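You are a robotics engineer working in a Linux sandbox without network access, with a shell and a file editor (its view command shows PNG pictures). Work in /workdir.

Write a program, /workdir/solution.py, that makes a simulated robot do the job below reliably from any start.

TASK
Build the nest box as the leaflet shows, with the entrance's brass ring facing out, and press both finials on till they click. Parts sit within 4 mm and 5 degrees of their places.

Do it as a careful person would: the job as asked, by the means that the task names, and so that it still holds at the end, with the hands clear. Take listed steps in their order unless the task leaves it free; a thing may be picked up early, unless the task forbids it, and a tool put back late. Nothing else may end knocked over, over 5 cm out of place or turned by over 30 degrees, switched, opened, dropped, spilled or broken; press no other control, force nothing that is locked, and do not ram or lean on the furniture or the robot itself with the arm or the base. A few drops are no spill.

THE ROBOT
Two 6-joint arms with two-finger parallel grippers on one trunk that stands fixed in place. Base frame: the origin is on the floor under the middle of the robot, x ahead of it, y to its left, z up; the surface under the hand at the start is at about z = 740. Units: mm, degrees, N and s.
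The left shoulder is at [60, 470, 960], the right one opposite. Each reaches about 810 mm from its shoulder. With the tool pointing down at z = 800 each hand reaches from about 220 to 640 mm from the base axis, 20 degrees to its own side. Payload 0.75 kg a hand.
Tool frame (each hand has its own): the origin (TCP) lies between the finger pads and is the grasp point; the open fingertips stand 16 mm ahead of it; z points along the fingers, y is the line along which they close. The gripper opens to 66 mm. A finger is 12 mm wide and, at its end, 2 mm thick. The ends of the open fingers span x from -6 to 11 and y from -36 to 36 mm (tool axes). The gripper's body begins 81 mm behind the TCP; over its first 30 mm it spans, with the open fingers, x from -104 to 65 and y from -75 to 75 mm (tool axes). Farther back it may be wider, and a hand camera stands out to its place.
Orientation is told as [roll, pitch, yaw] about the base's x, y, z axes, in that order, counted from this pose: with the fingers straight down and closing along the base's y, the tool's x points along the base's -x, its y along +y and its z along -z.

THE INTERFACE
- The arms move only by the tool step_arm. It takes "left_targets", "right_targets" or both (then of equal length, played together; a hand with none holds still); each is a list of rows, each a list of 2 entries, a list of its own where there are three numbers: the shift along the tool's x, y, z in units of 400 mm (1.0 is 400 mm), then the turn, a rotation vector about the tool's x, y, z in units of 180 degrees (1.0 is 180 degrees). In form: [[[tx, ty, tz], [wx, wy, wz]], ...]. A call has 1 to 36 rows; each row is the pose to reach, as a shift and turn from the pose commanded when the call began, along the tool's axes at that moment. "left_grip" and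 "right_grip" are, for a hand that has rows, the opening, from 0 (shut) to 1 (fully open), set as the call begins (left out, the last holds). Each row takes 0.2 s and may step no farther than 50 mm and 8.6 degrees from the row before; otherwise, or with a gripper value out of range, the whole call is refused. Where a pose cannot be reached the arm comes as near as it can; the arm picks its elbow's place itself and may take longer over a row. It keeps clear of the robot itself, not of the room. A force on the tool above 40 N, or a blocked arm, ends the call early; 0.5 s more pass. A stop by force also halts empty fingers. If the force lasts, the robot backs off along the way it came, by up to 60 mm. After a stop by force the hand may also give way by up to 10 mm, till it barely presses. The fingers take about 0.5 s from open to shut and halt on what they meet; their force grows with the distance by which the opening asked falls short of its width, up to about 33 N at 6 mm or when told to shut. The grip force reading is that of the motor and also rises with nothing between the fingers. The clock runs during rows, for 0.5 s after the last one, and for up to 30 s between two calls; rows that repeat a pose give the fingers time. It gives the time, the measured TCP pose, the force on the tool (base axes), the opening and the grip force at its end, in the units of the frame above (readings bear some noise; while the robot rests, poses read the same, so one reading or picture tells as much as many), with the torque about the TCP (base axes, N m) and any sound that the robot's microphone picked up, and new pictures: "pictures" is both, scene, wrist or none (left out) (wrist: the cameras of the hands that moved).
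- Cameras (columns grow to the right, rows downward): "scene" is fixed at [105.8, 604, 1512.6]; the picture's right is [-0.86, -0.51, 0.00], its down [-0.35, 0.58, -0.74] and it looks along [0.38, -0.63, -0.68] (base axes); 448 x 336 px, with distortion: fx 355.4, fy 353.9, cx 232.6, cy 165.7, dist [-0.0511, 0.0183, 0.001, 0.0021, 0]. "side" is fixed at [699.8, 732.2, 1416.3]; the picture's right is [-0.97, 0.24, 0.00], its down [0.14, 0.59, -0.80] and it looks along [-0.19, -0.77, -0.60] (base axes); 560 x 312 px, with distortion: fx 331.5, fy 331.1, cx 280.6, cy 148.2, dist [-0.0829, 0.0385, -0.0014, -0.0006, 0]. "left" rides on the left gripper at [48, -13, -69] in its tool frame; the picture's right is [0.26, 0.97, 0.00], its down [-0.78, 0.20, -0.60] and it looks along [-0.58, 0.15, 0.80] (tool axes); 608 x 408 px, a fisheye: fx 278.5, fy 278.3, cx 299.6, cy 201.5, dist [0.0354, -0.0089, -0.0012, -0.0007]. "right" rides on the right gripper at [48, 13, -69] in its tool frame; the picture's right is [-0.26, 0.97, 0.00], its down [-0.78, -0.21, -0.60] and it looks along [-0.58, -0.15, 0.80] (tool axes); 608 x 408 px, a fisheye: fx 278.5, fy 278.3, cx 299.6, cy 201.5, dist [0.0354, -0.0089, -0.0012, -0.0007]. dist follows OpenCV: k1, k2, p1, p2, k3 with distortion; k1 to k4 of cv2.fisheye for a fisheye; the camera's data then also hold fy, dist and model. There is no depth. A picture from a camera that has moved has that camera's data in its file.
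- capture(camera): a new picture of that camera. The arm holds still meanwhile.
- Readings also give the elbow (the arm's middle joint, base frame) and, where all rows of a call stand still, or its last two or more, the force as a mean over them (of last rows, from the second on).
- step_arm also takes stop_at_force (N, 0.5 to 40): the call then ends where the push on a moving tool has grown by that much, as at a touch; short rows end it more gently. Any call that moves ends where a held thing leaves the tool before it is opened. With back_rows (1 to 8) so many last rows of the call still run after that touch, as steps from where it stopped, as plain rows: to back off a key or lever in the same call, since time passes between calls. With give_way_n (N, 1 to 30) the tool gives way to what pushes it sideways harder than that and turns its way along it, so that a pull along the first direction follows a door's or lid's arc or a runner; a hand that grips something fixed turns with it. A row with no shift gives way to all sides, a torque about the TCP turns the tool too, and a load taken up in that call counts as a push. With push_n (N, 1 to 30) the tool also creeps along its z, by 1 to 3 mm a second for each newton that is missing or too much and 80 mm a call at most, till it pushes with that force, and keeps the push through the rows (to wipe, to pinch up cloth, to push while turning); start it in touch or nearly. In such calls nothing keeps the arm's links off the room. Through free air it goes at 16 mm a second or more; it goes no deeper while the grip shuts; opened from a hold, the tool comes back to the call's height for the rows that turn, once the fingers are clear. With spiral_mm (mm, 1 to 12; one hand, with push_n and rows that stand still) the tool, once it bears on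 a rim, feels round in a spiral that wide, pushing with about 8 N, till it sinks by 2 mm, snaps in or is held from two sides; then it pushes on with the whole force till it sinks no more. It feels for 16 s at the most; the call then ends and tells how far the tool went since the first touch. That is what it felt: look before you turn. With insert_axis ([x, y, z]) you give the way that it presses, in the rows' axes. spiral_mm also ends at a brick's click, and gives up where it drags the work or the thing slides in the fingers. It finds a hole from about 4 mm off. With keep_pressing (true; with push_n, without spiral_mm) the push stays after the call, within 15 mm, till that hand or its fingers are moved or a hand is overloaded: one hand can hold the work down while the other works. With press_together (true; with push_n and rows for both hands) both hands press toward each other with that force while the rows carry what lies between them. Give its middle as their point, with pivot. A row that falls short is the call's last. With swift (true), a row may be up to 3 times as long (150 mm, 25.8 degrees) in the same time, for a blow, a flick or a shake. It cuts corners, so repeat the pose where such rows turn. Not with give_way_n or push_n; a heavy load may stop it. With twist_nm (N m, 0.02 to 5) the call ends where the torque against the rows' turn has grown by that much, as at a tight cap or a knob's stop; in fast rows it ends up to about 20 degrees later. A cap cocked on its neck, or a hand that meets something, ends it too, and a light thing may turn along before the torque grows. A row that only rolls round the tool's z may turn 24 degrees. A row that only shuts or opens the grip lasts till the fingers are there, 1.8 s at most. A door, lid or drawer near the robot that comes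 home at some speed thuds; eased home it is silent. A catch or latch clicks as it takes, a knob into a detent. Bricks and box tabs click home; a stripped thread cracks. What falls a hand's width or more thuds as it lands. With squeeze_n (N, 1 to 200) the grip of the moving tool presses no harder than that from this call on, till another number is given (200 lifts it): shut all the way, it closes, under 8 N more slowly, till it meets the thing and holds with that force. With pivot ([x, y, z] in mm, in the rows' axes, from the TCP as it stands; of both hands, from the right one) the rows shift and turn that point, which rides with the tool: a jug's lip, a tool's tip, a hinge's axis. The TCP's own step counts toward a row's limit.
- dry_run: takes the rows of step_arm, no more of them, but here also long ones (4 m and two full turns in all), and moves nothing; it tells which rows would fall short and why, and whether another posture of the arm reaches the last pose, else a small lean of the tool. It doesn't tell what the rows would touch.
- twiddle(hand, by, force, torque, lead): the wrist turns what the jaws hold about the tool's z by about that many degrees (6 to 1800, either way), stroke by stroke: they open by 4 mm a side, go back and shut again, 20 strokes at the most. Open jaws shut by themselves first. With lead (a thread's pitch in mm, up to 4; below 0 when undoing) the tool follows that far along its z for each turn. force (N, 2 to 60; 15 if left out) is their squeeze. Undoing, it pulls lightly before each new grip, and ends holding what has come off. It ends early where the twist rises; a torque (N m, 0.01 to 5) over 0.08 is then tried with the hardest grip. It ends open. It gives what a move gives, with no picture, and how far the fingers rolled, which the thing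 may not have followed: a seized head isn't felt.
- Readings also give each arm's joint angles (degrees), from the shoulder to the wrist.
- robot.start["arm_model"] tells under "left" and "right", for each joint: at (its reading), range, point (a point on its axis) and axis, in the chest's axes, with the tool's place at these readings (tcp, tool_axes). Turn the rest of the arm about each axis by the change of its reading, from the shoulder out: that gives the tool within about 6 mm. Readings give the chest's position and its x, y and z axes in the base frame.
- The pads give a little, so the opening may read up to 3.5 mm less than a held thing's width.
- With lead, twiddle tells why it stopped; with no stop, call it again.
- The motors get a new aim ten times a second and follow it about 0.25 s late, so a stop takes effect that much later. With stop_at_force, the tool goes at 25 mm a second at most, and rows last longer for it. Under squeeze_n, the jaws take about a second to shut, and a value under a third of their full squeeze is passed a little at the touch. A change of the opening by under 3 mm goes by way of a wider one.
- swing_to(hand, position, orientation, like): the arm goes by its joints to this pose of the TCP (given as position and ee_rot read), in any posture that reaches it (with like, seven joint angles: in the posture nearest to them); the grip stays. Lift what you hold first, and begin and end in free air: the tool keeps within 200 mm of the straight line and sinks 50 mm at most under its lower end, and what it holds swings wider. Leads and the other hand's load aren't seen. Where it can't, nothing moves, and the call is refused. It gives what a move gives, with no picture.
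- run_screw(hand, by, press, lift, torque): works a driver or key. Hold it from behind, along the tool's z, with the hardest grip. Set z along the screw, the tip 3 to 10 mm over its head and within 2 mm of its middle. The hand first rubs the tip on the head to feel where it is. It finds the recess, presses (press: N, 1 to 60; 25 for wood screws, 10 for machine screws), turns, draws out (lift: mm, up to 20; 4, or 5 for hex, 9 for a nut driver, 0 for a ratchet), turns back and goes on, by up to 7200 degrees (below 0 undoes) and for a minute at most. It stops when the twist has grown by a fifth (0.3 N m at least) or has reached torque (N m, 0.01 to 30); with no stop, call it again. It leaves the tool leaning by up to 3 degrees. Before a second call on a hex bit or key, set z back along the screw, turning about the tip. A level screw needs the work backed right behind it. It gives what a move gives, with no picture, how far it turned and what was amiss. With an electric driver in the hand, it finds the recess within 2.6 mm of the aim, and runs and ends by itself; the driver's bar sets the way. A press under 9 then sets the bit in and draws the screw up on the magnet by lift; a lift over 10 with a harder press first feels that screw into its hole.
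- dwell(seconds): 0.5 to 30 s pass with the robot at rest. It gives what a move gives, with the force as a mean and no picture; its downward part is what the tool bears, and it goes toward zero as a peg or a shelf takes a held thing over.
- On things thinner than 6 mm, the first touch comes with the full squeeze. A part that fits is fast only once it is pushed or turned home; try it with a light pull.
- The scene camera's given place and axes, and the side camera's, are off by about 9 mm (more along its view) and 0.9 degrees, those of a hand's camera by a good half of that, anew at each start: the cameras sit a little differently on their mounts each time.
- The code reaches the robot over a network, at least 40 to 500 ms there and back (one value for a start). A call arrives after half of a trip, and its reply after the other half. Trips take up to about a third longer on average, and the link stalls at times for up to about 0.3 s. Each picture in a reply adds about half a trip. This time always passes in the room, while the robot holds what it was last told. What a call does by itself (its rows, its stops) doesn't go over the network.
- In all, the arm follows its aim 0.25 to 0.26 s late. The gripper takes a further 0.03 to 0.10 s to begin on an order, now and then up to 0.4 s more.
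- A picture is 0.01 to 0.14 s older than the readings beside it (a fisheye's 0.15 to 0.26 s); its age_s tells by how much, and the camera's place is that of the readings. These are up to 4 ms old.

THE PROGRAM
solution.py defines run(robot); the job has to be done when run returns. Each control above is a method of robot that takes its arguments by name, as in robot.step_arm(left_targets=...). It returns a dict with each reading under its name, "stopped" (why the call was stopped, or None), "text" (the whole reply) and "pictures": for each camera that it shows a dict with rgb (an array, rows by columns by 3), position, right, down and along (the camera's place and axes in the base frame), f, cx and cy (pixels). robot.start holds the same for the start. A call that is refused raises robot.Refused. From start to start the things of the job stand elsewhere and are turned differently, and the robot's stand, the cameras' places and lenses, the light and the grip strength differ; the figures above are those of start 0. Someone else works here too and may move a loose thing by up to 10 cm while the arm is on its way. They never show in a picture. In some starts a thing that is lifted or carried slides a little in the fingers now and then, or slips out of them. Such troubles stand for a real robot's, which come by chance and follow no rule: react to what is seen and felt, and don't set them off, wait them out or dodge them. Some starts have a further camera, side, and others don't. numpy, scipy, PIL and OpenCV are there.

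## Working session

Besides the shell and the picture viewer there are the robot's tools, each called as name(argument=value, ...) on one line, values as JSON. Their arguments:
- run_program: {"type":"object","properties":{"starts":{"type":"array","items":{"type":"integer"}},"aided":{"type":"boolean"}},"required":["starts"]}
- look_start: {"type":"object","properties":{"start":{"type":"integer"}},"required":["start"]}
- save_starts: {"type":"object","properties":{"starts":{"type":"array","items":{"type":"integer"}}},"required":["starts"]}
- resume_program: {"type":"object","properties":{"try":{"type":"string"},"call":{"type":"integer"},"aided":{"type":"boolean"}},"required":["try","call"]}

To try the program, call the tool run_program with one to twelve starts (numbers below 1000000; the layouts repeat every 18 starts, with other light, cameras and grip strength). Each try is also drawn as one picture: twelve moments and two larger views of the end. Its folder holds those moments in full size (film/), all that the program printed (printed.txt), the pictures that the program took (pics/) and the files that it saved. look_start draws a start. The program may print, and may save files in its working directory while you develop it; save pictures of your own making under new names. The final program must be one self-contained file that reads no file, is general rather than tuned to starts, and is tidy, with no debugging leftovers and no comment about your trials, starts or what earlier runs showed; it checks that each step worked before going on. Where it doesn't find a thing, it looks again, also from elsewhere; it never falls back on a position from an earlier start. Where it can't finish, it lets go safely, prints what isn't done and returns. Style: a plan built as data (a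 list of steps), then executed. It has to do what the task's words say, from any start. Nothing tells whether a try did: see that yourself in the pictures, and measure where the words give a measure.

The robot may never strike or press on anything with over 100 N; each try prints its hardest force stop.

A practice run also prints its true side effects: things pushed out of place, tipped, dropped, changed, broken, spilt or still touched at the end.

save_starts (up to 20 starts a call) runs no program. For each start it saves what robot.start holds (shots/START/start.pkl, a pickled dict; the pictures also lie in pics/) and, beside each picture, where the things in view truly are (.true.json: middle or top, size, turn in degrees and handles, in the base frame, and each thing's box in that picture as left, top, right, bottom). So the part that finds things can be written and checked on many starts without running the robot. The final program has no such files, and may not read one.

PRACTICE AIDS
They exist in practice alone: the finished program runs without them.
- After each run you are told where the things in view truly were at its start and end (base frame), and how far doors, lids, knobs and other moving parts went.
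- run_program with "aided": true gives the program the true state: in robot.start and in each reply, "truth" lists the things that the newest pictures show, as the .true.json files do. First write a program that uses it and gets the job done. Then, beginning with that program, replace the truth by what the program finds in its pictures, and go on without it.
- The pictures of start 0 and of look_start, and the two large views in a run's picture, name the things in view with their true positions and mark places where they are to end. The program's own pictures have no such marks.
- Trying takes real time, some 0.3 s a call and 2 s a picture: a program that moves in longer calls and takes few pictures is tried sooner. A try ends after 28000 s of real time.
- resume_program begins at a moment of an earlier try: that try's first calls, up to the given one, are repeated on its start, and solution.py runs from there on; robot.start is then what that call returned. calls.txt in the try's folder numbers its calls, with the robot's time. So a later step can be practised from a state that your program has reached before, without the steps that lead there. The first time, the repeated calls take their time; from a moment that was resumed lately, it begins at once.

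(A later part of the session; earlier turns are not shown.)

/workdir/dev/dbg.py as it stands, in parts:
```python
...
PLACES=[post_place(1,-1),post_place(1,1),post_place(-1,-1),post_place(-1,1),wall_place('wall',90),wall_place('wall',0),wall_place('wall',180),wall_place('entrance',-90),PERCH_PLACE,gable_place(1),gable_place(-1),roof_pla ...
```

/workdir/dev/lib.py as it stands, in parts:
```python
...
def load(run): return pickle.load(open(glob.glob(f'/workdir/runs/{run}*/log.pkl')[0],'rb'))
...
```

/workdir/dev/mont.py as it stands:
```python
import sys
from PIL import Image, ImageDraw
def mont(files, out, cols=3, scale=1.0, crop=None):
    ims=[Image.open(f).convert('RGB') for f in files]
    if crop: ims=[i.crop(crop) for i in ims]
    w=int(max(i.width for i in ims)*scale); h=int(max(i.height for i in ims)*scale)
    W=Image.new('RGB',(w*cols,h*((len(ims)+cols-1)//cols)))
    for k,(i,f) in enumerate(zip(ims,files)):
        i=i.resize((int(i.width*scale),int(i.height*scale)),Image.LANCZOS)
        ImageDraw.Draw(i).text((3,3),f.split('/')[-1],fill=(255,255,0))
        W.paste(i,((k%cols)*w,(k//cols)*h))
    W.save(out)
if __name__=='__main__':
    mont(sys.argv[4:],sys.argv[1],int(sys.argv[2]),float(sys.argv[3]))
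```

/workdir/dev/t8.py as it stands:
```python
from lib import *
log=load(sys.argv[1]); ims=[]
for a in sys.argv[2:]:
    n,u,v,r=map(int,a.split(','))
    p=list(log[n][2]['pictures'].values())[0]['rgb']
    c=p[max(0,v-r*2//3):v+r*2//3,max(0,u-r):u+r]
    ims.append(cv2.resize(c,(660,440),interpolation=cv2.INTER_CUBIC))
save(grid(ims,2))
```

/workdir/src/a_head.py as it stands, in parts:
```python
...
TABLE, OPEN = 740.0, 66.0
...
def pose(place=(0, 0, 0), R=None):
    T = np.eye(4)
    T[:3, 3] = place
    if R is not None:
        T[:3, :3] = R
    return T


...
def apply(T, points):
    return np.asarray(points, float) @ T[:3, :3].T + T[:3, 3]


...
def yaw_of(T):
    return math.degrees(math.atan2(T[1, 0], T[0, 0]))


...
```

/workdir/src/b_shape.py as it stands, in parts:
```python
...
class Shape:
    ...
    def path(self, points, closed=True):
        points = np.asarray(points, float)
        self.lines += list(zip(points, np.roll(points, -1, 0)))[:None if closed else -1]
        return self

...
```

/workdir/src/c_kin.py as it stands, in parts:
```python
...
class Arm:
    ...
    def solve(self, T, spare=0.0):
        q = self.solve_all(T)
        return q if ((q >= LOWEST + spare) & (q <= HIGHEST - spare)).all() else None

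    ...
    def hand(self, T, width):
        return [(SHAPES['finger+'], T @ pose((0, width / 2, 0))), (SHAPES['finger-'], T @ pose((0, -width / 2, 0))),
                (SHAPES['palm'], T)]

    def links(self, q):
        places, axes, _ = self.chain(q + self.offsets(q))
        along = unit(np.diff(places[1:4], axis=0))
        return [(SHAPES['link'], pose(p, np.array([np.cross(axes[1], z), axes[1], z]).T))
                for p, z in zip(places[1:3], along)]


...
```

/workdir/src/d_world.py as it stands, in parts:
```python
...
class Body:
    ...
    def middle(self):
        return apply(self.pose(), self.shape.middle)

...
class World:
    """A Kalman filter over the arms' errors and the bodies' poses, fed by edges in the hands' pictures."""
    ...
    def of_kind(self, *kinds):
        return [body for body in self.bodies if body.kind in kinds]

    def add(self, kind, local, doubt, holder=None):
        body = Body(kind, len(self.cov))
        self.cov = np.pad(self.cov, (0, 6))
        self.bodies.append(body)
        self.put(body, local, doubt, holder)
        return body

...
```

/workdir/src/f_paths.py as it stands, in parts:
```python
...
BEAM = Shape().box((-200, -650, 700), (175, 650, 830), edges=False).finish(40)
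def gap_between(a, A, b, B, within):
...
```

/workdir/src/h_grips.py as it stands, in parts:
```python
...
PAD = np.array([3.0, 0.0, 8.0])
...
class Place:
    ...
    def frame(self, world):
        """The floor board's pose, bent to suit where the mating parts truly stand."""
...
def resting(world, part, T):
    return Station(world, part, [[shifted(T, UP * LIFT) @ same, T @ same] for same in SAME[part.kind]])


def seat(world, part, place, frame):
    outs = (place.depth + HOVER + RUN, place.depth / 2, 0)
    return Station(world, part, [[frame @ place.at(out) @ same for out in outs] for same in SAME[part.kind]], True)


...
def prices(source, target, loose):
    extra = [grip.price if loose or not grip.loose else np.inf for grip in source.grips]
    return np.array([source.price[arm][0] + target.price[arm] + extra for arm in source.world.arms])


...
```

```bash
cd /workdir/runs; f(){ grep -v poor $1/notes.txt | awk -v a=$2 -v b=$3 '$1>=a && $1<=b' | grep -vE 'at grip|width|lifted|KEPT' | tr -s ' ' | sed 's/\[ /[/g' | cut -c1-150; }; f 015_start2 332 337; f 015_start2 358 362; f 015_start2 391 396; echo; f 015_start15 365 440
```

```text
332 tap [0.7 0.5 134.2] seen [0.4 0.7 134. 0.3 -0.2 0.2] 0.91 hand [0.6 0. -0.2 0.2 0.3 -0.3] IN
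333 in 104.0 103.9 [-1. -1.8 103.9 -0.2 0.2 -0. ] [2.4 -2.4 7.5]
334 in 74.0 73.3 [-0.8 -0.4 73.3 -0.2 0.2 -0.2] [1. -1.8 6.1]
335 in 44.0 43.5 [-0.6 -0.4 43.5 -0.2 0.1 -0.3] [1.6 -2.2 4.8]
336 in 14.0 22.4 [-5.5 2.4 22.5 0.9 0.8 0.5] [3.2 1.3 14.8]
337 push 8 [-6.4 1.5 20.6 1. 0.9 0.9] [-0.9 2.9 5.7] 7.3
358 in 105.7 106.1 [1.4 -1.2 106.1 -0.1 0. -0. ] [1.9 -1.5 6.4]
359 in 75.7 76.2 [1.5 -0.5 76.2 -0.1 -0. -0.3] [1.7 -1.2 6. ]
360 in 45.7 46.4 [1.2 0.2 46.4 -0.1 -0.1 -0.4] [0.6 -3.3 5.5]
361 in 15.7 23.6 [-1.1 2.9 23.6 0.7 0.4 0.2] [-0.1 1. 12.1]
362 push 8 [0.1 1.3 22.2 0.5 0.2 0.7] [2. -2.3 9.1] 6.8
391 in 105.4 106.4 [0.4 0.6 106.4 0.2 -0.1 -0. ] [2.2 -0.8 6.1]
392 in 75.4 76.8 [0.3 0.5 76.8 0. -0. 0.2] [1.4 -2.1 5.5]
393 in 45.4 46.2 [1. 0.3 46.2 -0. -0.1 0. ] [2.4 -2.2 6.2]
394 in 15.4 17.1 [0.1 1.7 17.1 0. -0.1 -0.3] [0.4 -1.7 5.6]
395 in -1.0 0.8 [0.4 1.6 0.8 0.1 -0.1 -0.2] [2.3 -1.8 7.5]
396 push 8 [-0.1 1. 0.6 -0. 0.1 -0.1] [-1.3 4.5 5.8] 6.8

365 DONE 0.91 [1.2 -0.3 -1.1 -0.1 -0.1 -0.1]
365 FIT entrance 0.2 left [459.9 305.1 817.3] z [0.2 -0. -1. ] [1.3 0. 127.4]
376 carried 0.88 [0.8 0.4 0.2 1.3 0.2 -0.4] [58.6 19.8 67.5 3.8 82.5 -32.1]
379 observed 0.9 [0.5 0.5 -0.7] [-0.1 0. 0. -0.1 -0. 0.1]
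382 hover 0 [0.2 -0.3 144.6] seen [0.2 0.2 144.5 0. -0. 0.3] 0.89
385 tap [2.3 1. 140.1] seen [1.1 -1. 139.9 -0.5 -0.3 -0.1] 0.92 hand [0.7 0.2 -0.9 1.7 0.1 -0.4] --
389 hover 0 [0.1 -0.3 145.3] seen [0.3 0. 145.7 0.2 -0.4 -0.1] 0.89
392 tap [3.8 -1.1 135.6] seen [-8.8 -1. 136.8 0. 6. 0.1] 0.88 hand [-0.3 0.1 -0.9 1.1 6.4 -0.5] IN
393 in 106.8 112.6 [5.2 -1.7 112.6 0.2 -1.2 -0.1] [1.8 -6.5 10.3]
394 in 76.8 81.1 [3.7 -2.1 81.1 0. -0.7 -0.1] [0.6 -4.9 7.4]
395 in 46.8 64.3 [9.2 4.8 64.4 1.1 -2.2 0.4] [2.9 -4.8 18.9]
396 push 8 [8.4 4.4 63.4 1. -2.1 0.6] [3.8 -7.2 8.4] 7.4
399 seated 0.4 [8.6 4.2 63.1 0.8 -2.2 0.8] [-0.3 0.1 -0.9 1.1 6.4 -0.5]
405 hover 2 [-0.6 1. 144.8] seen [-0.6 1. 144.8 0.1 0.2 -0.4] 0.35
408 tap [1.3 0. 136. ] seen [1.5 0.1 135.7 0.1 -0.3 0.1] 0.38 hand [-0.3 0.1 -0.9 1.1 6.4 -0.5] IN
409 in 105.7 106.4 [1.6 -1.8 106.4 -0.3 -0.2 -0.3] [0.7 -1.7 6.4]
410 in 75.7 80.1 [3.8 -1.6 80. -0.2 -0.7 -0.1] [1.8 -2.8 7. ]
411 in 45.7 63.2 [10.2 3.4 63.3 0.8 -2.3 0.3] [5.5 -5.1 20.1]
412 push 8 [9. 3.6 62.4 0.8 -2.1 0.5] [-0.1 1.6 7.2] 7.4
415 seated 0.39 [8.7 3.2 62.4 0.7 -2. 0.7] [-0.3 0.1 -0.9 1.1 6.4 -0.5]
419 observed 0.29 [0.6 0.2 -0.8] [-0.1 0.1 0. -0.1 -0. 0.1]
423 hover 2 [0.5 -0. 145. ] seen [0.5 -0.1 145. 0.3 -0. 0.1] 0.19
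426 tap [-0.8 0.4 134.5] seen [-0.3 0.4 134.4 0.1 -0.2 -0. ] 0.4 hand [-0.3 0.1 -0.9 1.1 6.4 -0.5] IN
427 in 104.4 104.4 [1.7 0.4 104.4 0.1 -0.2 0.1] [1. -0.7 6.2]
428 in 74.4 75.5 [2.1 0.3 75.5 0.1 -0.3 0. ] [1.1 -2. 5.7]
429 in 44.4 62.9 [10.6 2.3 62.9 0.8 -2.2 -0.1] [1.7 -1.7 18. ]
430 push 8 [10. 2.3 62.5 0.7 -2.1 0.1] [0.8 0.3 8.8] 7.4
433 seated 0.24 [9.6 2.3 62.7 0.7 -2. 0.1] [-0.3 0.1 -0.9 1.1 6.4 -0.5]
437 hover 0 [1. 0.1 145.4] seen [1. 0.1 145.4 0. -0.1 0. ] 0.17
440 tap [1.7 -0.1 137. ] seen [1.8 -0.4 136.9 0.1 -0.5 -0. ] 0.3 hand [-0.3 0.1 -0.9 1.1 6.4 -0.5] IN
```

```bash
cd /workdir/runs; python ../dev/mont.py /workdir/v/m.png 2 0.75 015_start2/o0339.jpg 015_start2/o0340.jpg $(ls 015_start15/o04[01]*.jpg | head -2)
```

```text
(no output)
```

View /workdir/v/m.png

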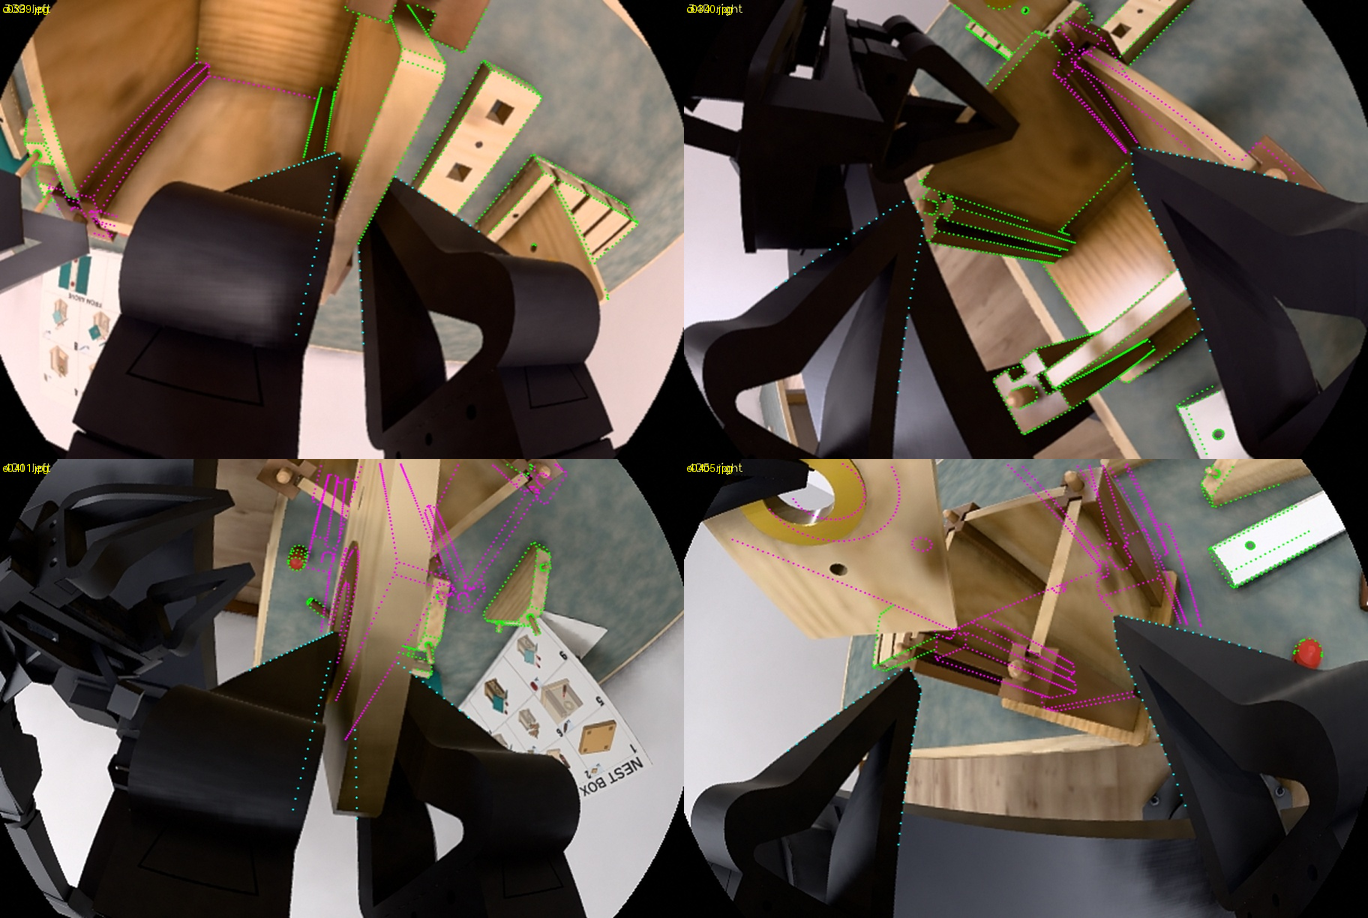

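```bash
cd /workdir/runs; f(){ grep -v poor $1/notes.txt | awk -v a=$2 -v b=$3 '$1>=a && $1<=b' | grep -vE 'KEPT' | tr -s ' ' | sed 's/\[ /[/g' | cut -c1-140; }; f 015_start2 11 27; f 015_start2 434 645 | grep -vE 'hover|observed|carried|at grip'
```

```text
11 SITE [360. 40.]
11 MOVE perch right 0.06 [-16. 0. 12.] [406.7 -39.7 746.4] [430. -180.] -30.0
15 at grip 2.15 -1.87
16 at grip 2.15 -0.83
17 at grip 0.62 0.23
18 width 12.0 19.7
20 lifted 12.0 0.75 [-1.2 -0. -0.3 0.1 -1.2 -0.4]
24 ! stopped in row 11 (right hand): the force on the tool passed its limit at 40 N (the readings are from after the stop); the commanded po
24 down [-12.8 -13.1 -30.2 -3. 3.5 -0.4]
27 MOVED 0.25 [-12.6 -12.9 -29.1 -2.9 3.5 -0.4]
27 DRAG left 0.4 [-72. 53. 26.]
434 DONE 0.87 [-0.8 -0.1 0.3 -0.2 0.4 -0.1]
434 FIT perch 0.4 right [434.7 -165.5 746.6] z [0.2 -0.1 -1. ] [-18. 0. 12.5]
440 ! stopped in row 6 (right hand): the force on the tool passed its limit at 40 N (the readings are from after the stop); the commanded po
443 width 20.6 20.6
445 lifted 20.6 0.18 [0. 0. -1.4 0. 0.4 0. ]
455 tap [-10.4 0.4 0. ] seen [-2.1 0.4 0. 0.2 -5.5 -1.1] 0.76 hand [-7.7 0.4 2. 0.1 -5.4 0.9] IN
456 in -1.0 -1.9 [1.9 -0.3 -0.1 0.1 -0. 0. ] [-9.4 -22.8 1.1]
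457 push 3 [5.1 -0.3 0.3 0.2 -0.2 -0.1] [0.9 2. 0.2] 20.6
458 push 6 [9.5 -0.3 2.1 0.5 -0.6 -0.1] [-8.6 -17.2 -2.8] 20.6
461 seated 0.59 [4.6 0.1 4. 0.3 0.6 0.9] [-2.9 0.3 -1. 0. -4.1 -0.2]
464 DONE 0.15 [4.7 0.8 4.4 0.3 0.6 0.9]
464 FIT gable 8.0 right [540.8 -165. 791.5] z [0. 0.4 -0.9] [0.5 0. 50.5]
470 width 23.3 19.7
472 lifted 23.3 0.96 [0. 0.2 -1.3 -0.4 -0.2 -0.2]
478 ! stopped in row 3 (right hand): the force on the tool passed its limit at 40 N (the readings are from after the stop); the commanded po
483 tap [1.8 0.9 3.7] seen [1.3 1.1 3.6 0.4 0.1 0.6] 0.83 hand [-0.2 0.2 -1.1 -0.4 -0.1 -0.1] IN
484 in -1.0 0.5 [2.4 0.6 0.5 0.2 -0.2 0.1] [23.1 24.8 7.4]
485 push 8 [0.7 1.1 0.2 0.3 0.1 0.2] [-19.2 -21.4 1.3] 23.3
488 seated 0.72 [0.5 0. 2.3 -0. -0.4 0.2] [-0.2 -0. -1.2 -0.2 -0.6 -0.2]
491 ! stopped in row 4 (right hand): the force on the tool passed its limit at 40 N (the readings are from after the stop); the commanded po
497 tap [-0.4 0.1 0.3] seen [-0.2 0.1 0.3 0.2 -0.1 -0. ] 0.84 hand [0.1 0. -1.3 0. -0.6 -0. ] IN
498 in -1.0 -0.1 [1.7 -1.3 -0.1 -0.2 -0.6 -0.2] [13.5 14.1 20.5]
499 push 8 [0.2 -1.1 -0.5 -0. -0.4 -0.3] [-16.6 -18.2 8.5] 23.3
502 seated 0.8 [0.4 -1.4 0.4 0.5 0.1 -0.5] [0. -0.1 -1.8 -0.5 0. 0.4]
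505 DONE 0.95 [0.7 -0.7 0.8 -0.1 -0.3 0.5]
505 FIT gable 0.9 right [486.2 -156.7 791.5] z [-0. 0.4 -0.9] [0.5 0. 50.5]
512 width 23.2 19.9
514 lifted 23.2 0.97 [0.3 0.3 -0.8 -0.4 -0.5 -0.2]
525 tap [-0. 0.3 4.7] seen [0. 0.1 4.3 0.1 -0.1 0.2] 0.96 hand [0. 0.1 -0.5 -0.4 -0.5 -0.2] IN
526 in -1.0 0.8 [1. 0.2 0.8 -0. -0.4 0.2] [2.4 4.1 8.4]
527 push 8 [1.3 0.1 0.8 -0. -0.5 0.2] [-0.6 0.5 8.4] 23.2
530 seated 0.89 [0.2 0.1 0.9 0.2 -0.1 -0. ] [0.3 0.1 -0.8 -0.4 -0.2 -0.1]
533 DONE 0.85 [-0.4 0.2 0.7 0.3 0.3 0.2]
533 FIT roof 0.5 right [490.3 -285.1 803. ] z [-0. -0. -1.] [3. 0. 106.]
540 width 9.8 19.9
542 lifted 9.8 0.99 [0.1 -0. -0.8 -1.4 0.3 0. ]
552 tap [-0.7 11. 0. ] seen [-0.7 11.2 -1.1 -0. -0.1 -0.5] 0.9 hand [1. -0.2 0.3 -0.3 -0.8 0.1] IN
553 in -1.0 -0.6 [-0.7 -0.5 0. 0. 0.3 -0. ] [16.8 21. -2. ]
554 push 8 [-1.6 -1.3 -0.4 0. 0.4 -0.1] [6.6 10.3 6.9] 9.8
557 seated 0.91 [-1.9 -0.6 -0.5 -0.2 0.7 -0.1] [1.1 -0.1 0.1 -0.3 -0.7 0. ]
560 DONE 0.91 [-1.5 0.3 -0.7 0.2 1. 0.1]
560 FIT roof 9.3 right [490.3 -335. 802.7] z [0.8 -0. -0.6] [-87.2 0. 57.3]
561 TROUBLE no free way for the right arm
561 MOVE ridge right 0.06 [-3. 0. 22.] [321.3 -170.4 751. ] [370. -150.] 0.0
567 width 45.1 20.2
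569 lifted 45.1 0.78 [-0.1 -0.1 -1.6 0.1 -0.7 0. ]
573 down [-1.6 -0.6 -0. -0.3 0.2 0.1]
576 MOVED 0.86 [-0.6 -1.1 -1.5 -0.4 -0. 0.2]
576 FIT ridge 3.9 right [370.6 -148.9 751. ] z [0.7 -0. -0.7] [-3.9 0. 21.6]
582 width 44.7 19.6
584 lifted 44.7 0.7 [-1. -0. -0.6 -0. -0.1 -0.2]
594 tap [-0.2 -0.9 27.6] seen [-0.1 -0.6 27. 0.4 -0.1 -0.1] 0.69 hand [-0.9 0.3 -0.4 0.1 0.1 -0.2] IN
595 in -1.0 2.1 [0.5 -0.3 2.1 0.7 -0.5 0.1] [-1.4 -1.9 4.7]
596 push 8 [0.7 -0.3 1.7 0.9 -0.9 0.1] [5. 21.1 13.1] 44.7
599 seated 0.66 [0.2 -0.4 2.3 1.2 -1.2 0. ] [-0.9 -0. -0.7 -0.1 -0.1 0.1]
607 tap [-0.9 1. 27.8] seen [-0.9 1.2 27.5 0.3 0.1 0.2] 0.71 hand [-0.9 0.1 -0.6 0.1 -0.1 -0.1] IN
608 in -1.0 2.1 [0.2 0.8 2.1 0.4 -0.3 0.1] [0.6 4.9 7.1]
609 push 8 [0. 0.7 1.6 0.4 -0.3 0. ] [3.3 11.5 10.4] 44.7
612 seated 0.63 [0. 0.5 1.8 0.6 -0.4 0.1] [-0.9 -0.1 -0.7 -0.1 -0.1 0.1]
615 DONE 0.47 [0.5 0.9 2. 0.6 -0.3 0.3]
615 FIT finial 5.7 right [641.6 -120.2 756.5] z [0.4 0.6 -0.7] [-1.8 -3.1 20.8]
622 width 20.8 20.1
624 lifted 20.8 0.71 [-1.1 -0.2 -0.7 -0.1 -0.3 0.1]
634 tap [-0.2 -0.6 5.5] seen [0.8 0.2 6.2 0. -0.4 0.5] 0.26 hand [-0.9 -0.2 -0.8 -0.5 -0.8 0.1] IN
635 in -1.0 1.9 [0.6 -0.1 1.9 0.2 -0.8 -0.2] [2.3 4.1 8.1]
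636 ! None {'heard': 'snap'}
636 push 8 [0.8 0.2 0.5 0.2 -1. -0.1] [3.4 6.4 9.1] 20.8
637 push 14 [1. 0.2 0.4 0.2 -1.3 -0.3] [7.6 13.6 15.9] 20.8
638 push 20 [1.1 0.2 0.2 0.3 -1.4 -0.4] [6. 11.3 14.5] 20.8
639 push 28 [0.2 -0.6 -0.9 0.1 -1.3 -0.6] [3. 6.3 14.5] 20.7
642 seated 0.44 [1. -0.1 0.1 0.1 -1.7 -1.1] [-2.1 -0.3 -2.2 0. -0.7 0.2]
645 DONE 0.88 [1.4 0.6 0.5 -0.1 -1.1 -1. ]
```

```bash
cd /workdir/dev; cat > t9.py <<'E'
from lib import *
L=load(sys.argv[1]); np.set_printoptions(precision=1)
for i in map(int,sys.argv[2:]):
    n,kw,r=L[i]; h='left' if 'left_targets' in kw or kw.get('camera')=='left' else 'right'
    rows=kw.get(h+'_targets',[])
    print(i,n,h,len(rows),np.array(rows[-1][0])*400 if rows else '',r.get(h+'_position'),r.get(h+'_ee_rot'),r.get(h+'_joint angles'),r.get(h+'_force'),r.get('stopped'),[k for k in r if 'stopped in' in k or 'back' in k])
E
python t9.py 015_start2 21 23 24 25 438 439 440 441 477 478 490 491 | cut -c1-330; cd ../runs; python ../dev/mont.py /workdir/v/m.png 2 0.75 015_start2/o0022.jpg 015_start2/o0027.jpg 015_start2/o0438.jpg 015_start2/o0445.jpg
```

```text
21 step_arm right 11 [  -5.1 -133.3   -8.6] [416.0, -171.1, 803.2] [1.2, 3.6, -31.5] [38.4, 34.4, 0.0, 90.4, 4.6, 55.4, 67.3] [15.5, 13.5, -6.5] None []
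23 step_arm right 5 [ -1.1 -10.   52.2] [421.6, -167.3, 789.7] [3.1, 3.2, -31.5] [38.2, 35.9, 0.0, 90.7, 5.2, 51.7, 66.6] [-7.8, -5.9, 26.9] None []
24 step_arm right 11 [-0.8 -8.4 26.2] [427.5, -160.8, 789.5] [5.1, 2.0, -30.7] [38.5, 36.2, 0.0, 90.4, 4.9, 49.5, 66.2] [-1.2, 0.0, 2.7] stopped in row 11 (right hand): the force on the tool passed its limit at 40 N (the readings are from after the stop); the commanded pose is now the measured one ['stopped in row 11 (right hand
25 step_arm right 3 [0. 0. 0.] [427.4, -160.8, 789.4] [5.1, 2.0, -30.7] [38.5, 36.1, 0.0, 90.4, 4.9, 49.5, 66.2] [6.0, 5.1, 1.8] None []
438 capture right 0  None None None None None []
439 step_arm right 3 [ 0.4 -0.4 31.7] [423.6, -161.2, 784.4] [1.1, -11.9, -30.4] [45.0, 36.5, 0.0, 91.9, -15.1, 48.6, 85.0] [-7.8, -3.4, 20.4] None []
440 step_arm right 7 [-0.6  2.2 21.9] [428.6, -157.9, 784.7] [1.8, -12.6, -30.5] [45.1, 36.9, 0.0, 91.1, -15.7, 48.1, 85.5] [-0.3, -0.6, 2.8] stopped in row 6 (right hand): the force on the tool passed its limit at 40 N (the readings are from after the stop); the commanded pose is now the measured one ['stopped in row 6 (right h
441 step_arm right 6 [  8.4 -13.5  35.3] [424.8, -166.2, 756.9] [-0.2, -11.8, -30.1] [44.6, 40.0, 0.0, 91.6, -15.8, 46.6, 85.4] [2.7, 3.3, 8.8] None []
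477 capture left 0  None None None None None []
478 step_arm right 6 [ 8.   3.6 16.7] [425.2, 33.5, 986.1] [0.8, -25.1, 90.6] [48.6, 47.9, 0.0, 32.6, 17.3, 81.4, -42.1] [-21.8, -25.7, -8.8] stopped in row 3 (right hand): the force on the tool passed its limit at 40 N (the readings are from after the stop); the commanded pose is now the measured one ['stopped in row 3 (right h
490 capture right 0  None None None None None []
491 step_arm right 6 [-5.7  2.8 -7.6] [425.4, 36.2, 976.6] [1.6, -25.1, 90.1] [48.7, 48.9, 0.0, 32.5, 17.8, 80.8, -41.9] [6.2, 7.9, 2.1] stopped in row 4 (right hand): the force on the tool passed its limit at 40 N (the readings are from after the stop); the commanded pose is now the measured one ['stopped in row 4 (right hand)'
```

View /workdir/v/m.png

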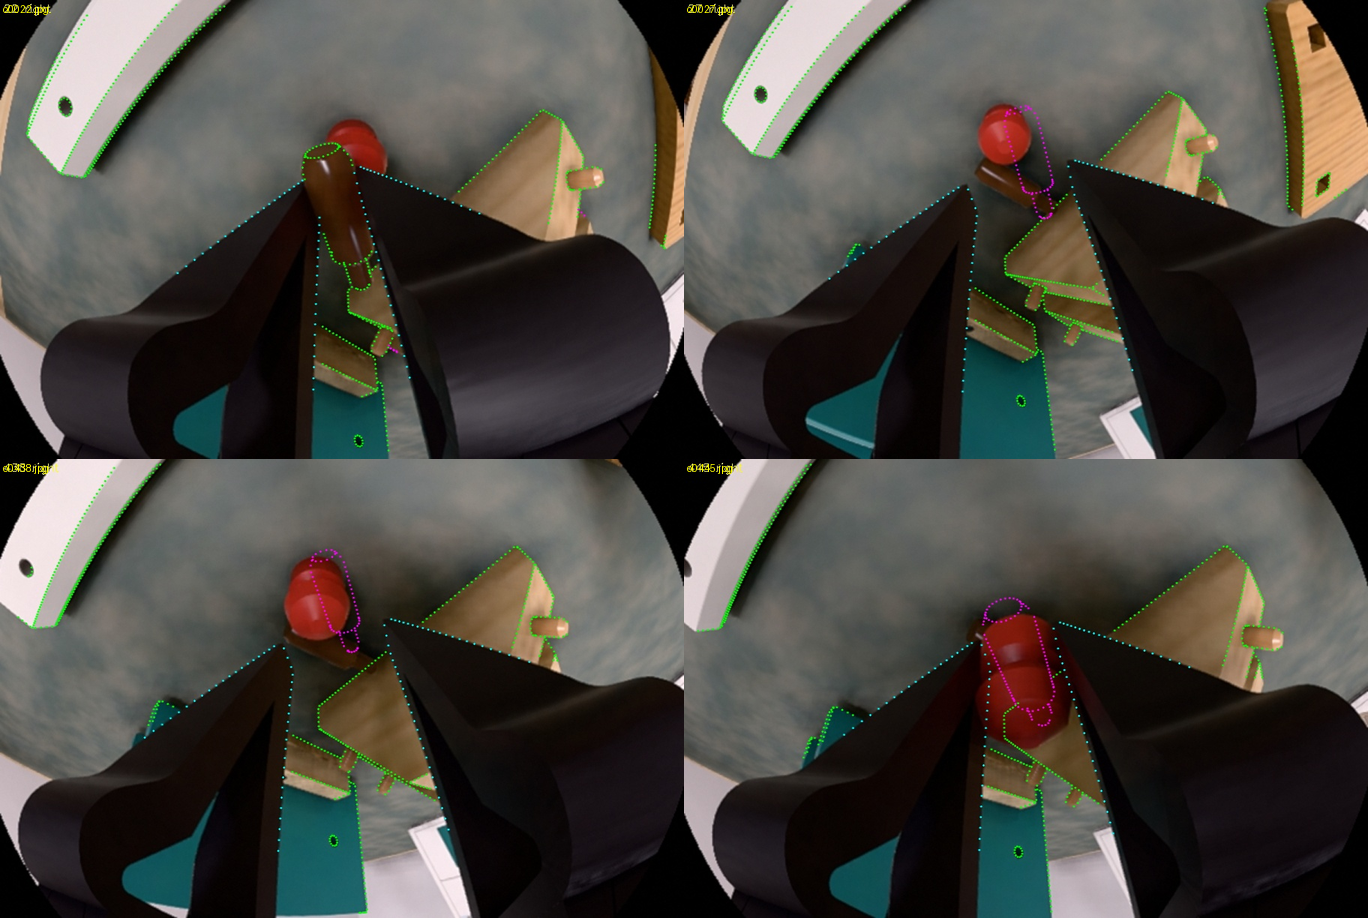

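```bash
cd /workdir/dev; python t8.py 015_start2 340,310,340,45 339,365,45,60; cp ../v/m.png ../v/m2.png; python t8.py 015_start15 405,165,135,90 401,280,280,90; python - <<'E'
import cv2,numpy as np
cv2.imwrite('/workdir/v/m.png',np.vstack([cv2.imread('/workdir/v/m2.png'),cv2.imread('/workdir/v/m.png')]))
E
```

```text
(no output)
```

View /workdir/v/m.png

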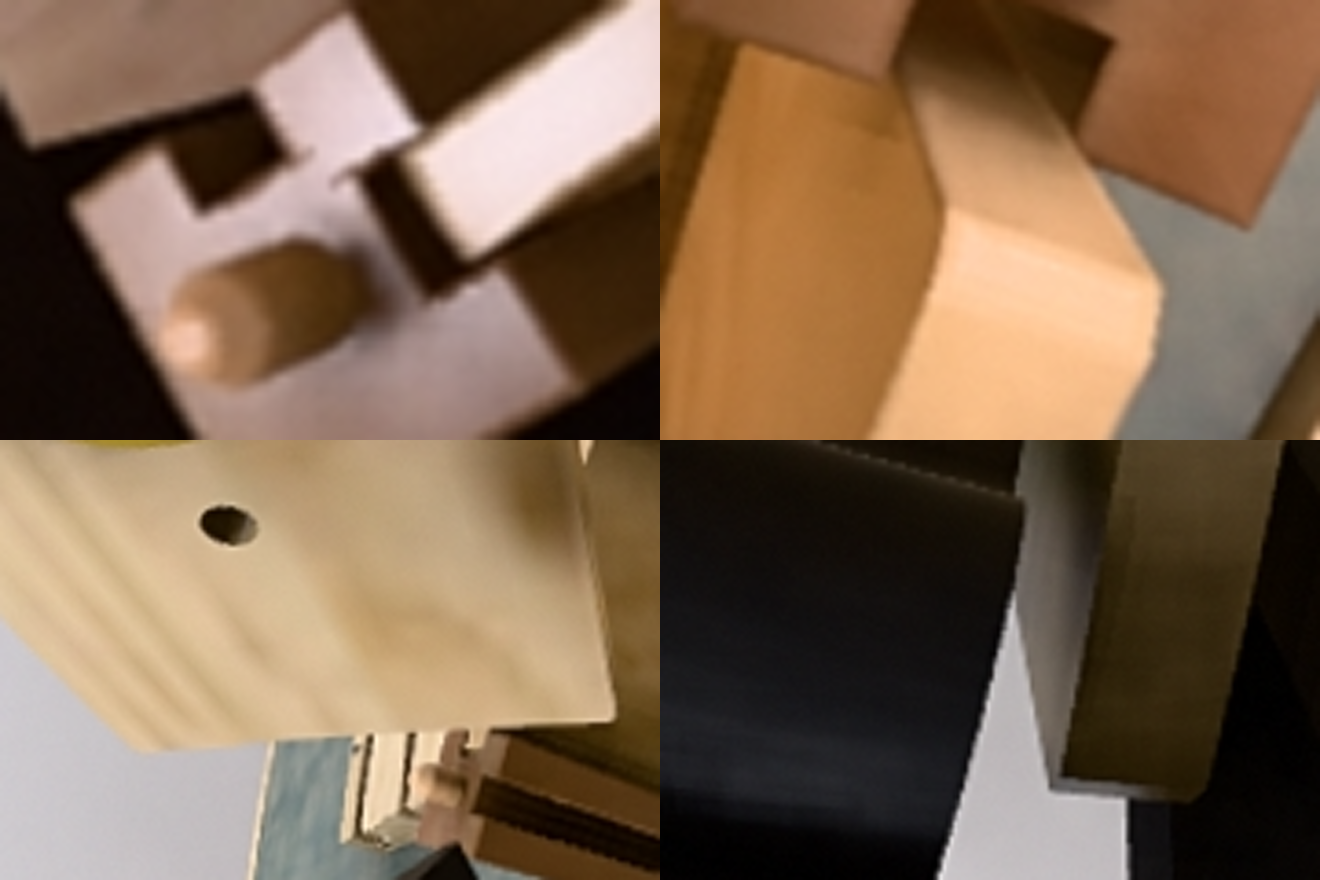

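```bash
cd /workdir/dev; cat > t5.py <<'E'
from lib import *
import lib
exec([l for l in open('/workdir/dev/dbg.py') if l.startswith('PLACES')][0])
def state(f):
    st=pickle.load(open(f,'rb')); w=World(pickle.load(open(os.path.dirname(f)+'/start.pkl','rb')))
    for a,s in zip(w.arms,st['arms']): a.__dict__.update(s)
    for k,l,h,p in st['bodies']: w.add(k,l,np.zeros(6)).home=p
    for b,(k,l,h,p) in zip(w.bodies,st['bodies']):
        b.holder=None if h is None else w.arms[h=='right'] if isinstance(h,str) else w.bodies[h]
    w.cov=st['cov']; w.table=st['table']; return w
def who(w,st,arm,way,n):
    g=st.grips[n]; out=set()
    for i,T in enumerate(st.tools[way,:,n]):
        ms=arm.hand(T,g.loosed if st.tight else g.open)+arm.links(arm.solve(T))
        for nm,(s,M),need in zip(('f','f','palm','upper','fore'),ms,(.8,.8,8,8,8)):
            if apply(M,s.corners)[:,2].min()-TABLE<need: out.add(nm+'-table')
            for b in w.bodies:
                if b is not st.part and gap_between(s,M,b.shape,b.pose(),20)<need: out.add(f'{nm}-{b.kind}')
            if gap_between(s,M,BEAM,np.eye(4),30)<need+10: out.add(nm+'-beam')
    return ','.join(sorted(out))
if __name__=='__main__':
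    np.set_printoptions(precision=0)
    w=state(sys.argv[1]); place=PLACES[int(sys.argv[2])]; fr=place.frame(w); print('site',fr[:2,3])
    for part in [p for p in w.of_kind(place.kind) if p.home is None][:int(sys.argv[4]) if len(sys.argv)>4 else 1]:
        src,tg=resting(w,part,part.pose()),seat(w,part,place,fr); tot=prices(src,tg,False); print('part',part.middle(),yaw_of(part.pose()),np.isfinite(tot).sum())
        for idx in np.argsort(tot,None)[:int(sys.argv[3])]:
            s,way,n=np.unravel_index(idx,tot.shape); a=w.arms[s]; g=src.grips[n]
            if np.isfinite(tot[s,way,n]): print(a.name[0],'%.1f'%tot[s,way,n],apply(g.T,PAD),'z',tg.tools[way,0,n][:3,2]*100,'q',a.solve(tg.tools[way,2,n]),'|',who(w,src,a,0,n),'|',who(w,tg,a,way,n))
E
python t5.py ../runs/015_start2/k5.pkl 5 14; python t5.py ../runs/015_start2/k9.pkl 9 8;  python t5.py ../runs/015_start2/k12.pkl 12 14
```

```text
site [366.  40.]
part [460. 355. 817.] 0.33718506567165435 45
l 6.2 [  0.   0. 119.] z [ 87.   1. -50.] q [ 75.  31.  67. -59.  74. -89.] |  | f-post
l 6.8 [ 16.   0. 119.] z [ 87.   1. -50.] q [ 73.  32.  66. -59.  73. -91.] |  | f-post,palm-post
l 7.3 [  0.   0. 127.] z [ 87.   1. -50.] q [ 75.  31.  66. -59.  75. -90.] |  | f-post
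l 7.3 [-16.   0. 119.] z [ 87.   1. -50.] q [ 77.  30.  69. -59.  76. -88.] |  | f-post,palm-beam
l 7.5 [ 16.   0. 119.] z [ 41.   1. -91.] q [  67.   39.   36.  -20.   95. -116.] |  | f-post
l 8.1 [ 16.   0. 127.] z [ 87.   1. -50.] q [ 73.  32.  65. -59.  74. -92.] |  | f-post,palm-post
l 8.2 [  0.   0. 119.] z [ 95.   1. -31.] q [ 77.  32.  73. -73.  75. -78.] |  | f-post,palm-beam
l 8.3 [ 16.   0. 119.] z [ 95.   1. -31.] q [ 75.  33.  72. -74.  73. -79.] |  | f-post,palm-beam,palm-post
l 8.4 [-16.   0. 127.] z [ 87.   1. -50.] q [ 77.  30.  68. -59.  76. -89.] |  | f-post
l 8.5 [  0.   0. 119.] z [ 41.   1. -91.] q [  65.   42.   31.  -20.   97. -118.] |  | 
l 9.1 [-16.   0. 119.] z [ 41.   1. -91.] q [  67.   39.   36.  -20.   95. -116.] |  | f-post
l 9.1 [  0.   0. 127.] z [ 95.   1. -31.] q [ 77.  32.  73. -73.  75. -79.] |  | f-post,palm-beam
l 9.3 [ 16.   0. 127.] z [ 95.   1. -31.] q [ 75.  32.  71. -73.  74. -80.] |  | f-post,palm-beam,palm-post
l 9.4 [-16.   0. 119.] z [ 59.   1. -81.] q [  67.   37.   45.  -32.   85. -112.] |  | 
site [366.  40.]
part [ 486. -157.  792.] -83.21543684758912 12
r 1.9 [ 0.  0. 42.] z [ -1.  59. -81.] q [ 46.  37.  57.  30.  62. 126.] | palm-roof | 
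r 2.0 [ 0.  0. 42.] z [ -1.  59. -81.] q [ 46.  38.  55.  30.  63. -53.] | f-gable,palm-roof | 
r 2.7 [ 0.  0. 42.] z [ -1.  74. -67.] q [ 43.  33.  68.  47.  51. -69.] | f-gable,palm-roof | 
r 2.7 [ 0.  0. 42.] z [ -1.  74. -67.] q [ 43.  33.  70.  48.  50. 110.] | f-gable,palm-roof,palm-roof rack | 
r 3.9 [ 0.  0. 42.] z [ -1.  86. -50.] q [ 41.  32.  78.  70.  45. -90.] | f-gable,f-roof,fore-roof,palm-roof,palm-roof rack | 
r 4.0 [ 0.  0. 42.] z [ -1.  86. -50.] q [41. 32. 79. 71. 45. 88.] | f-gable,f-roof,fore-roof,palm-roof,palm-roof rack,palm-table | 
r 5.3 [ 0.  0. 42.] z [ -1.  95. -31.] q [  40.   33.   84.   93.   48. -113.] | f-gable,f-roof,fore-roof,palm-roof,palm-roof rack,palm-table | 
r 5.3 [ 0.  0. 42.] z [ -1.  95. -31.] q [39. 33. 85. 94. 48. 66.] | f-gable,f-roof,fore-roof,palm-roof,palm-roof rack,palm-table | 
site [365.  40.]
part [ 490. -335.  803.] -0.38910346498488213 55
r 6.2 [ 0.  0. 98.] z [86. 37. 35.] q [  67.   42.  119. -136.   97.  116.] |  | f-post,fore-beam,palm-beam
r 6.4 [ 0.  0. 98.] z [ 95. -20. -22.] q [  77.   39.   76.  -76.   85. -114.] |  | f-gable,f-roof,palm-roof
r 6.9 [ 0.  0. 98.] z [95. 24. 21.] q [  72.   38.  116. -121.   89.  111.] |  | f-gable,f-post,fore-beam,palm-beam
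r 7.2 [  0.   0. 108.] z [ 95. -20. -22.] q [  77.   39.   73.  -76.   85. -116.] |  | f-gable,f-roof,palm-roof
r 7.5 [-79.   0.  55.] z [100.   2.  -1.] q [ 86.  33. 103. -90.  87.  90.] | fore-beam,palm-beam,palm-table | 
r 7.5 [-79.   0.  55.] z [100.   2.  -1.] q [ 86.  33. 104. -90.  88. -89.] | fore-beam,palm-beam,palm-table | palm-beam
r 7.5 [  0.   0. 108.] z [86. 37. 35.] q [  67.   43.  120. -136.   98.  118.] |  | fore-beam,palm-beam
r 7.6 [ 0.  0. 98.] z [ 87. -33. -36.] q [  76.   43.   61.  -65.   92. -124.] |  | f-gable,f-roof,palm-roof
r 7.7 [  0.   0. 108.] z [95. 24. 21.] q [  71.   39.  117. -121.   90.  112.] |  | f-post,fore-beam,palm-beam
r 8.0 [-79.   0.  25.] z [ 98. -13. -15.] q [ 86.  33. 101. -78.  87. -92.] | fore-beam,palm-beam,palm-table | palm-beam
r 8.1 [-79.   0.  25.] z [100.   2.  -1.] q [ 87.  33.  97. -90.  87.  84.] | fore-beam,palm-beam,palm-table | 
r 8.1 [-79.   0.  25.] z [100.   2.  -1.] q [ 86.  34. 109. -91.  88. -83.] | fore-beam,palm-beam,palm-table | palm-beam
r 8.3 [-79.   0.  25.] z [98. 17. 14.] q [  86.   33.  105. -103.   88.   93.] | fore-beam,palm-beam,palm-table | 
r 8.3 [-79.   0.  55.] z [ 98. -13. -15.] q [ 86.  33.  95. -78.  88. -98.] | fore-beam,palm-beam,palm-table | palm-beam
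```

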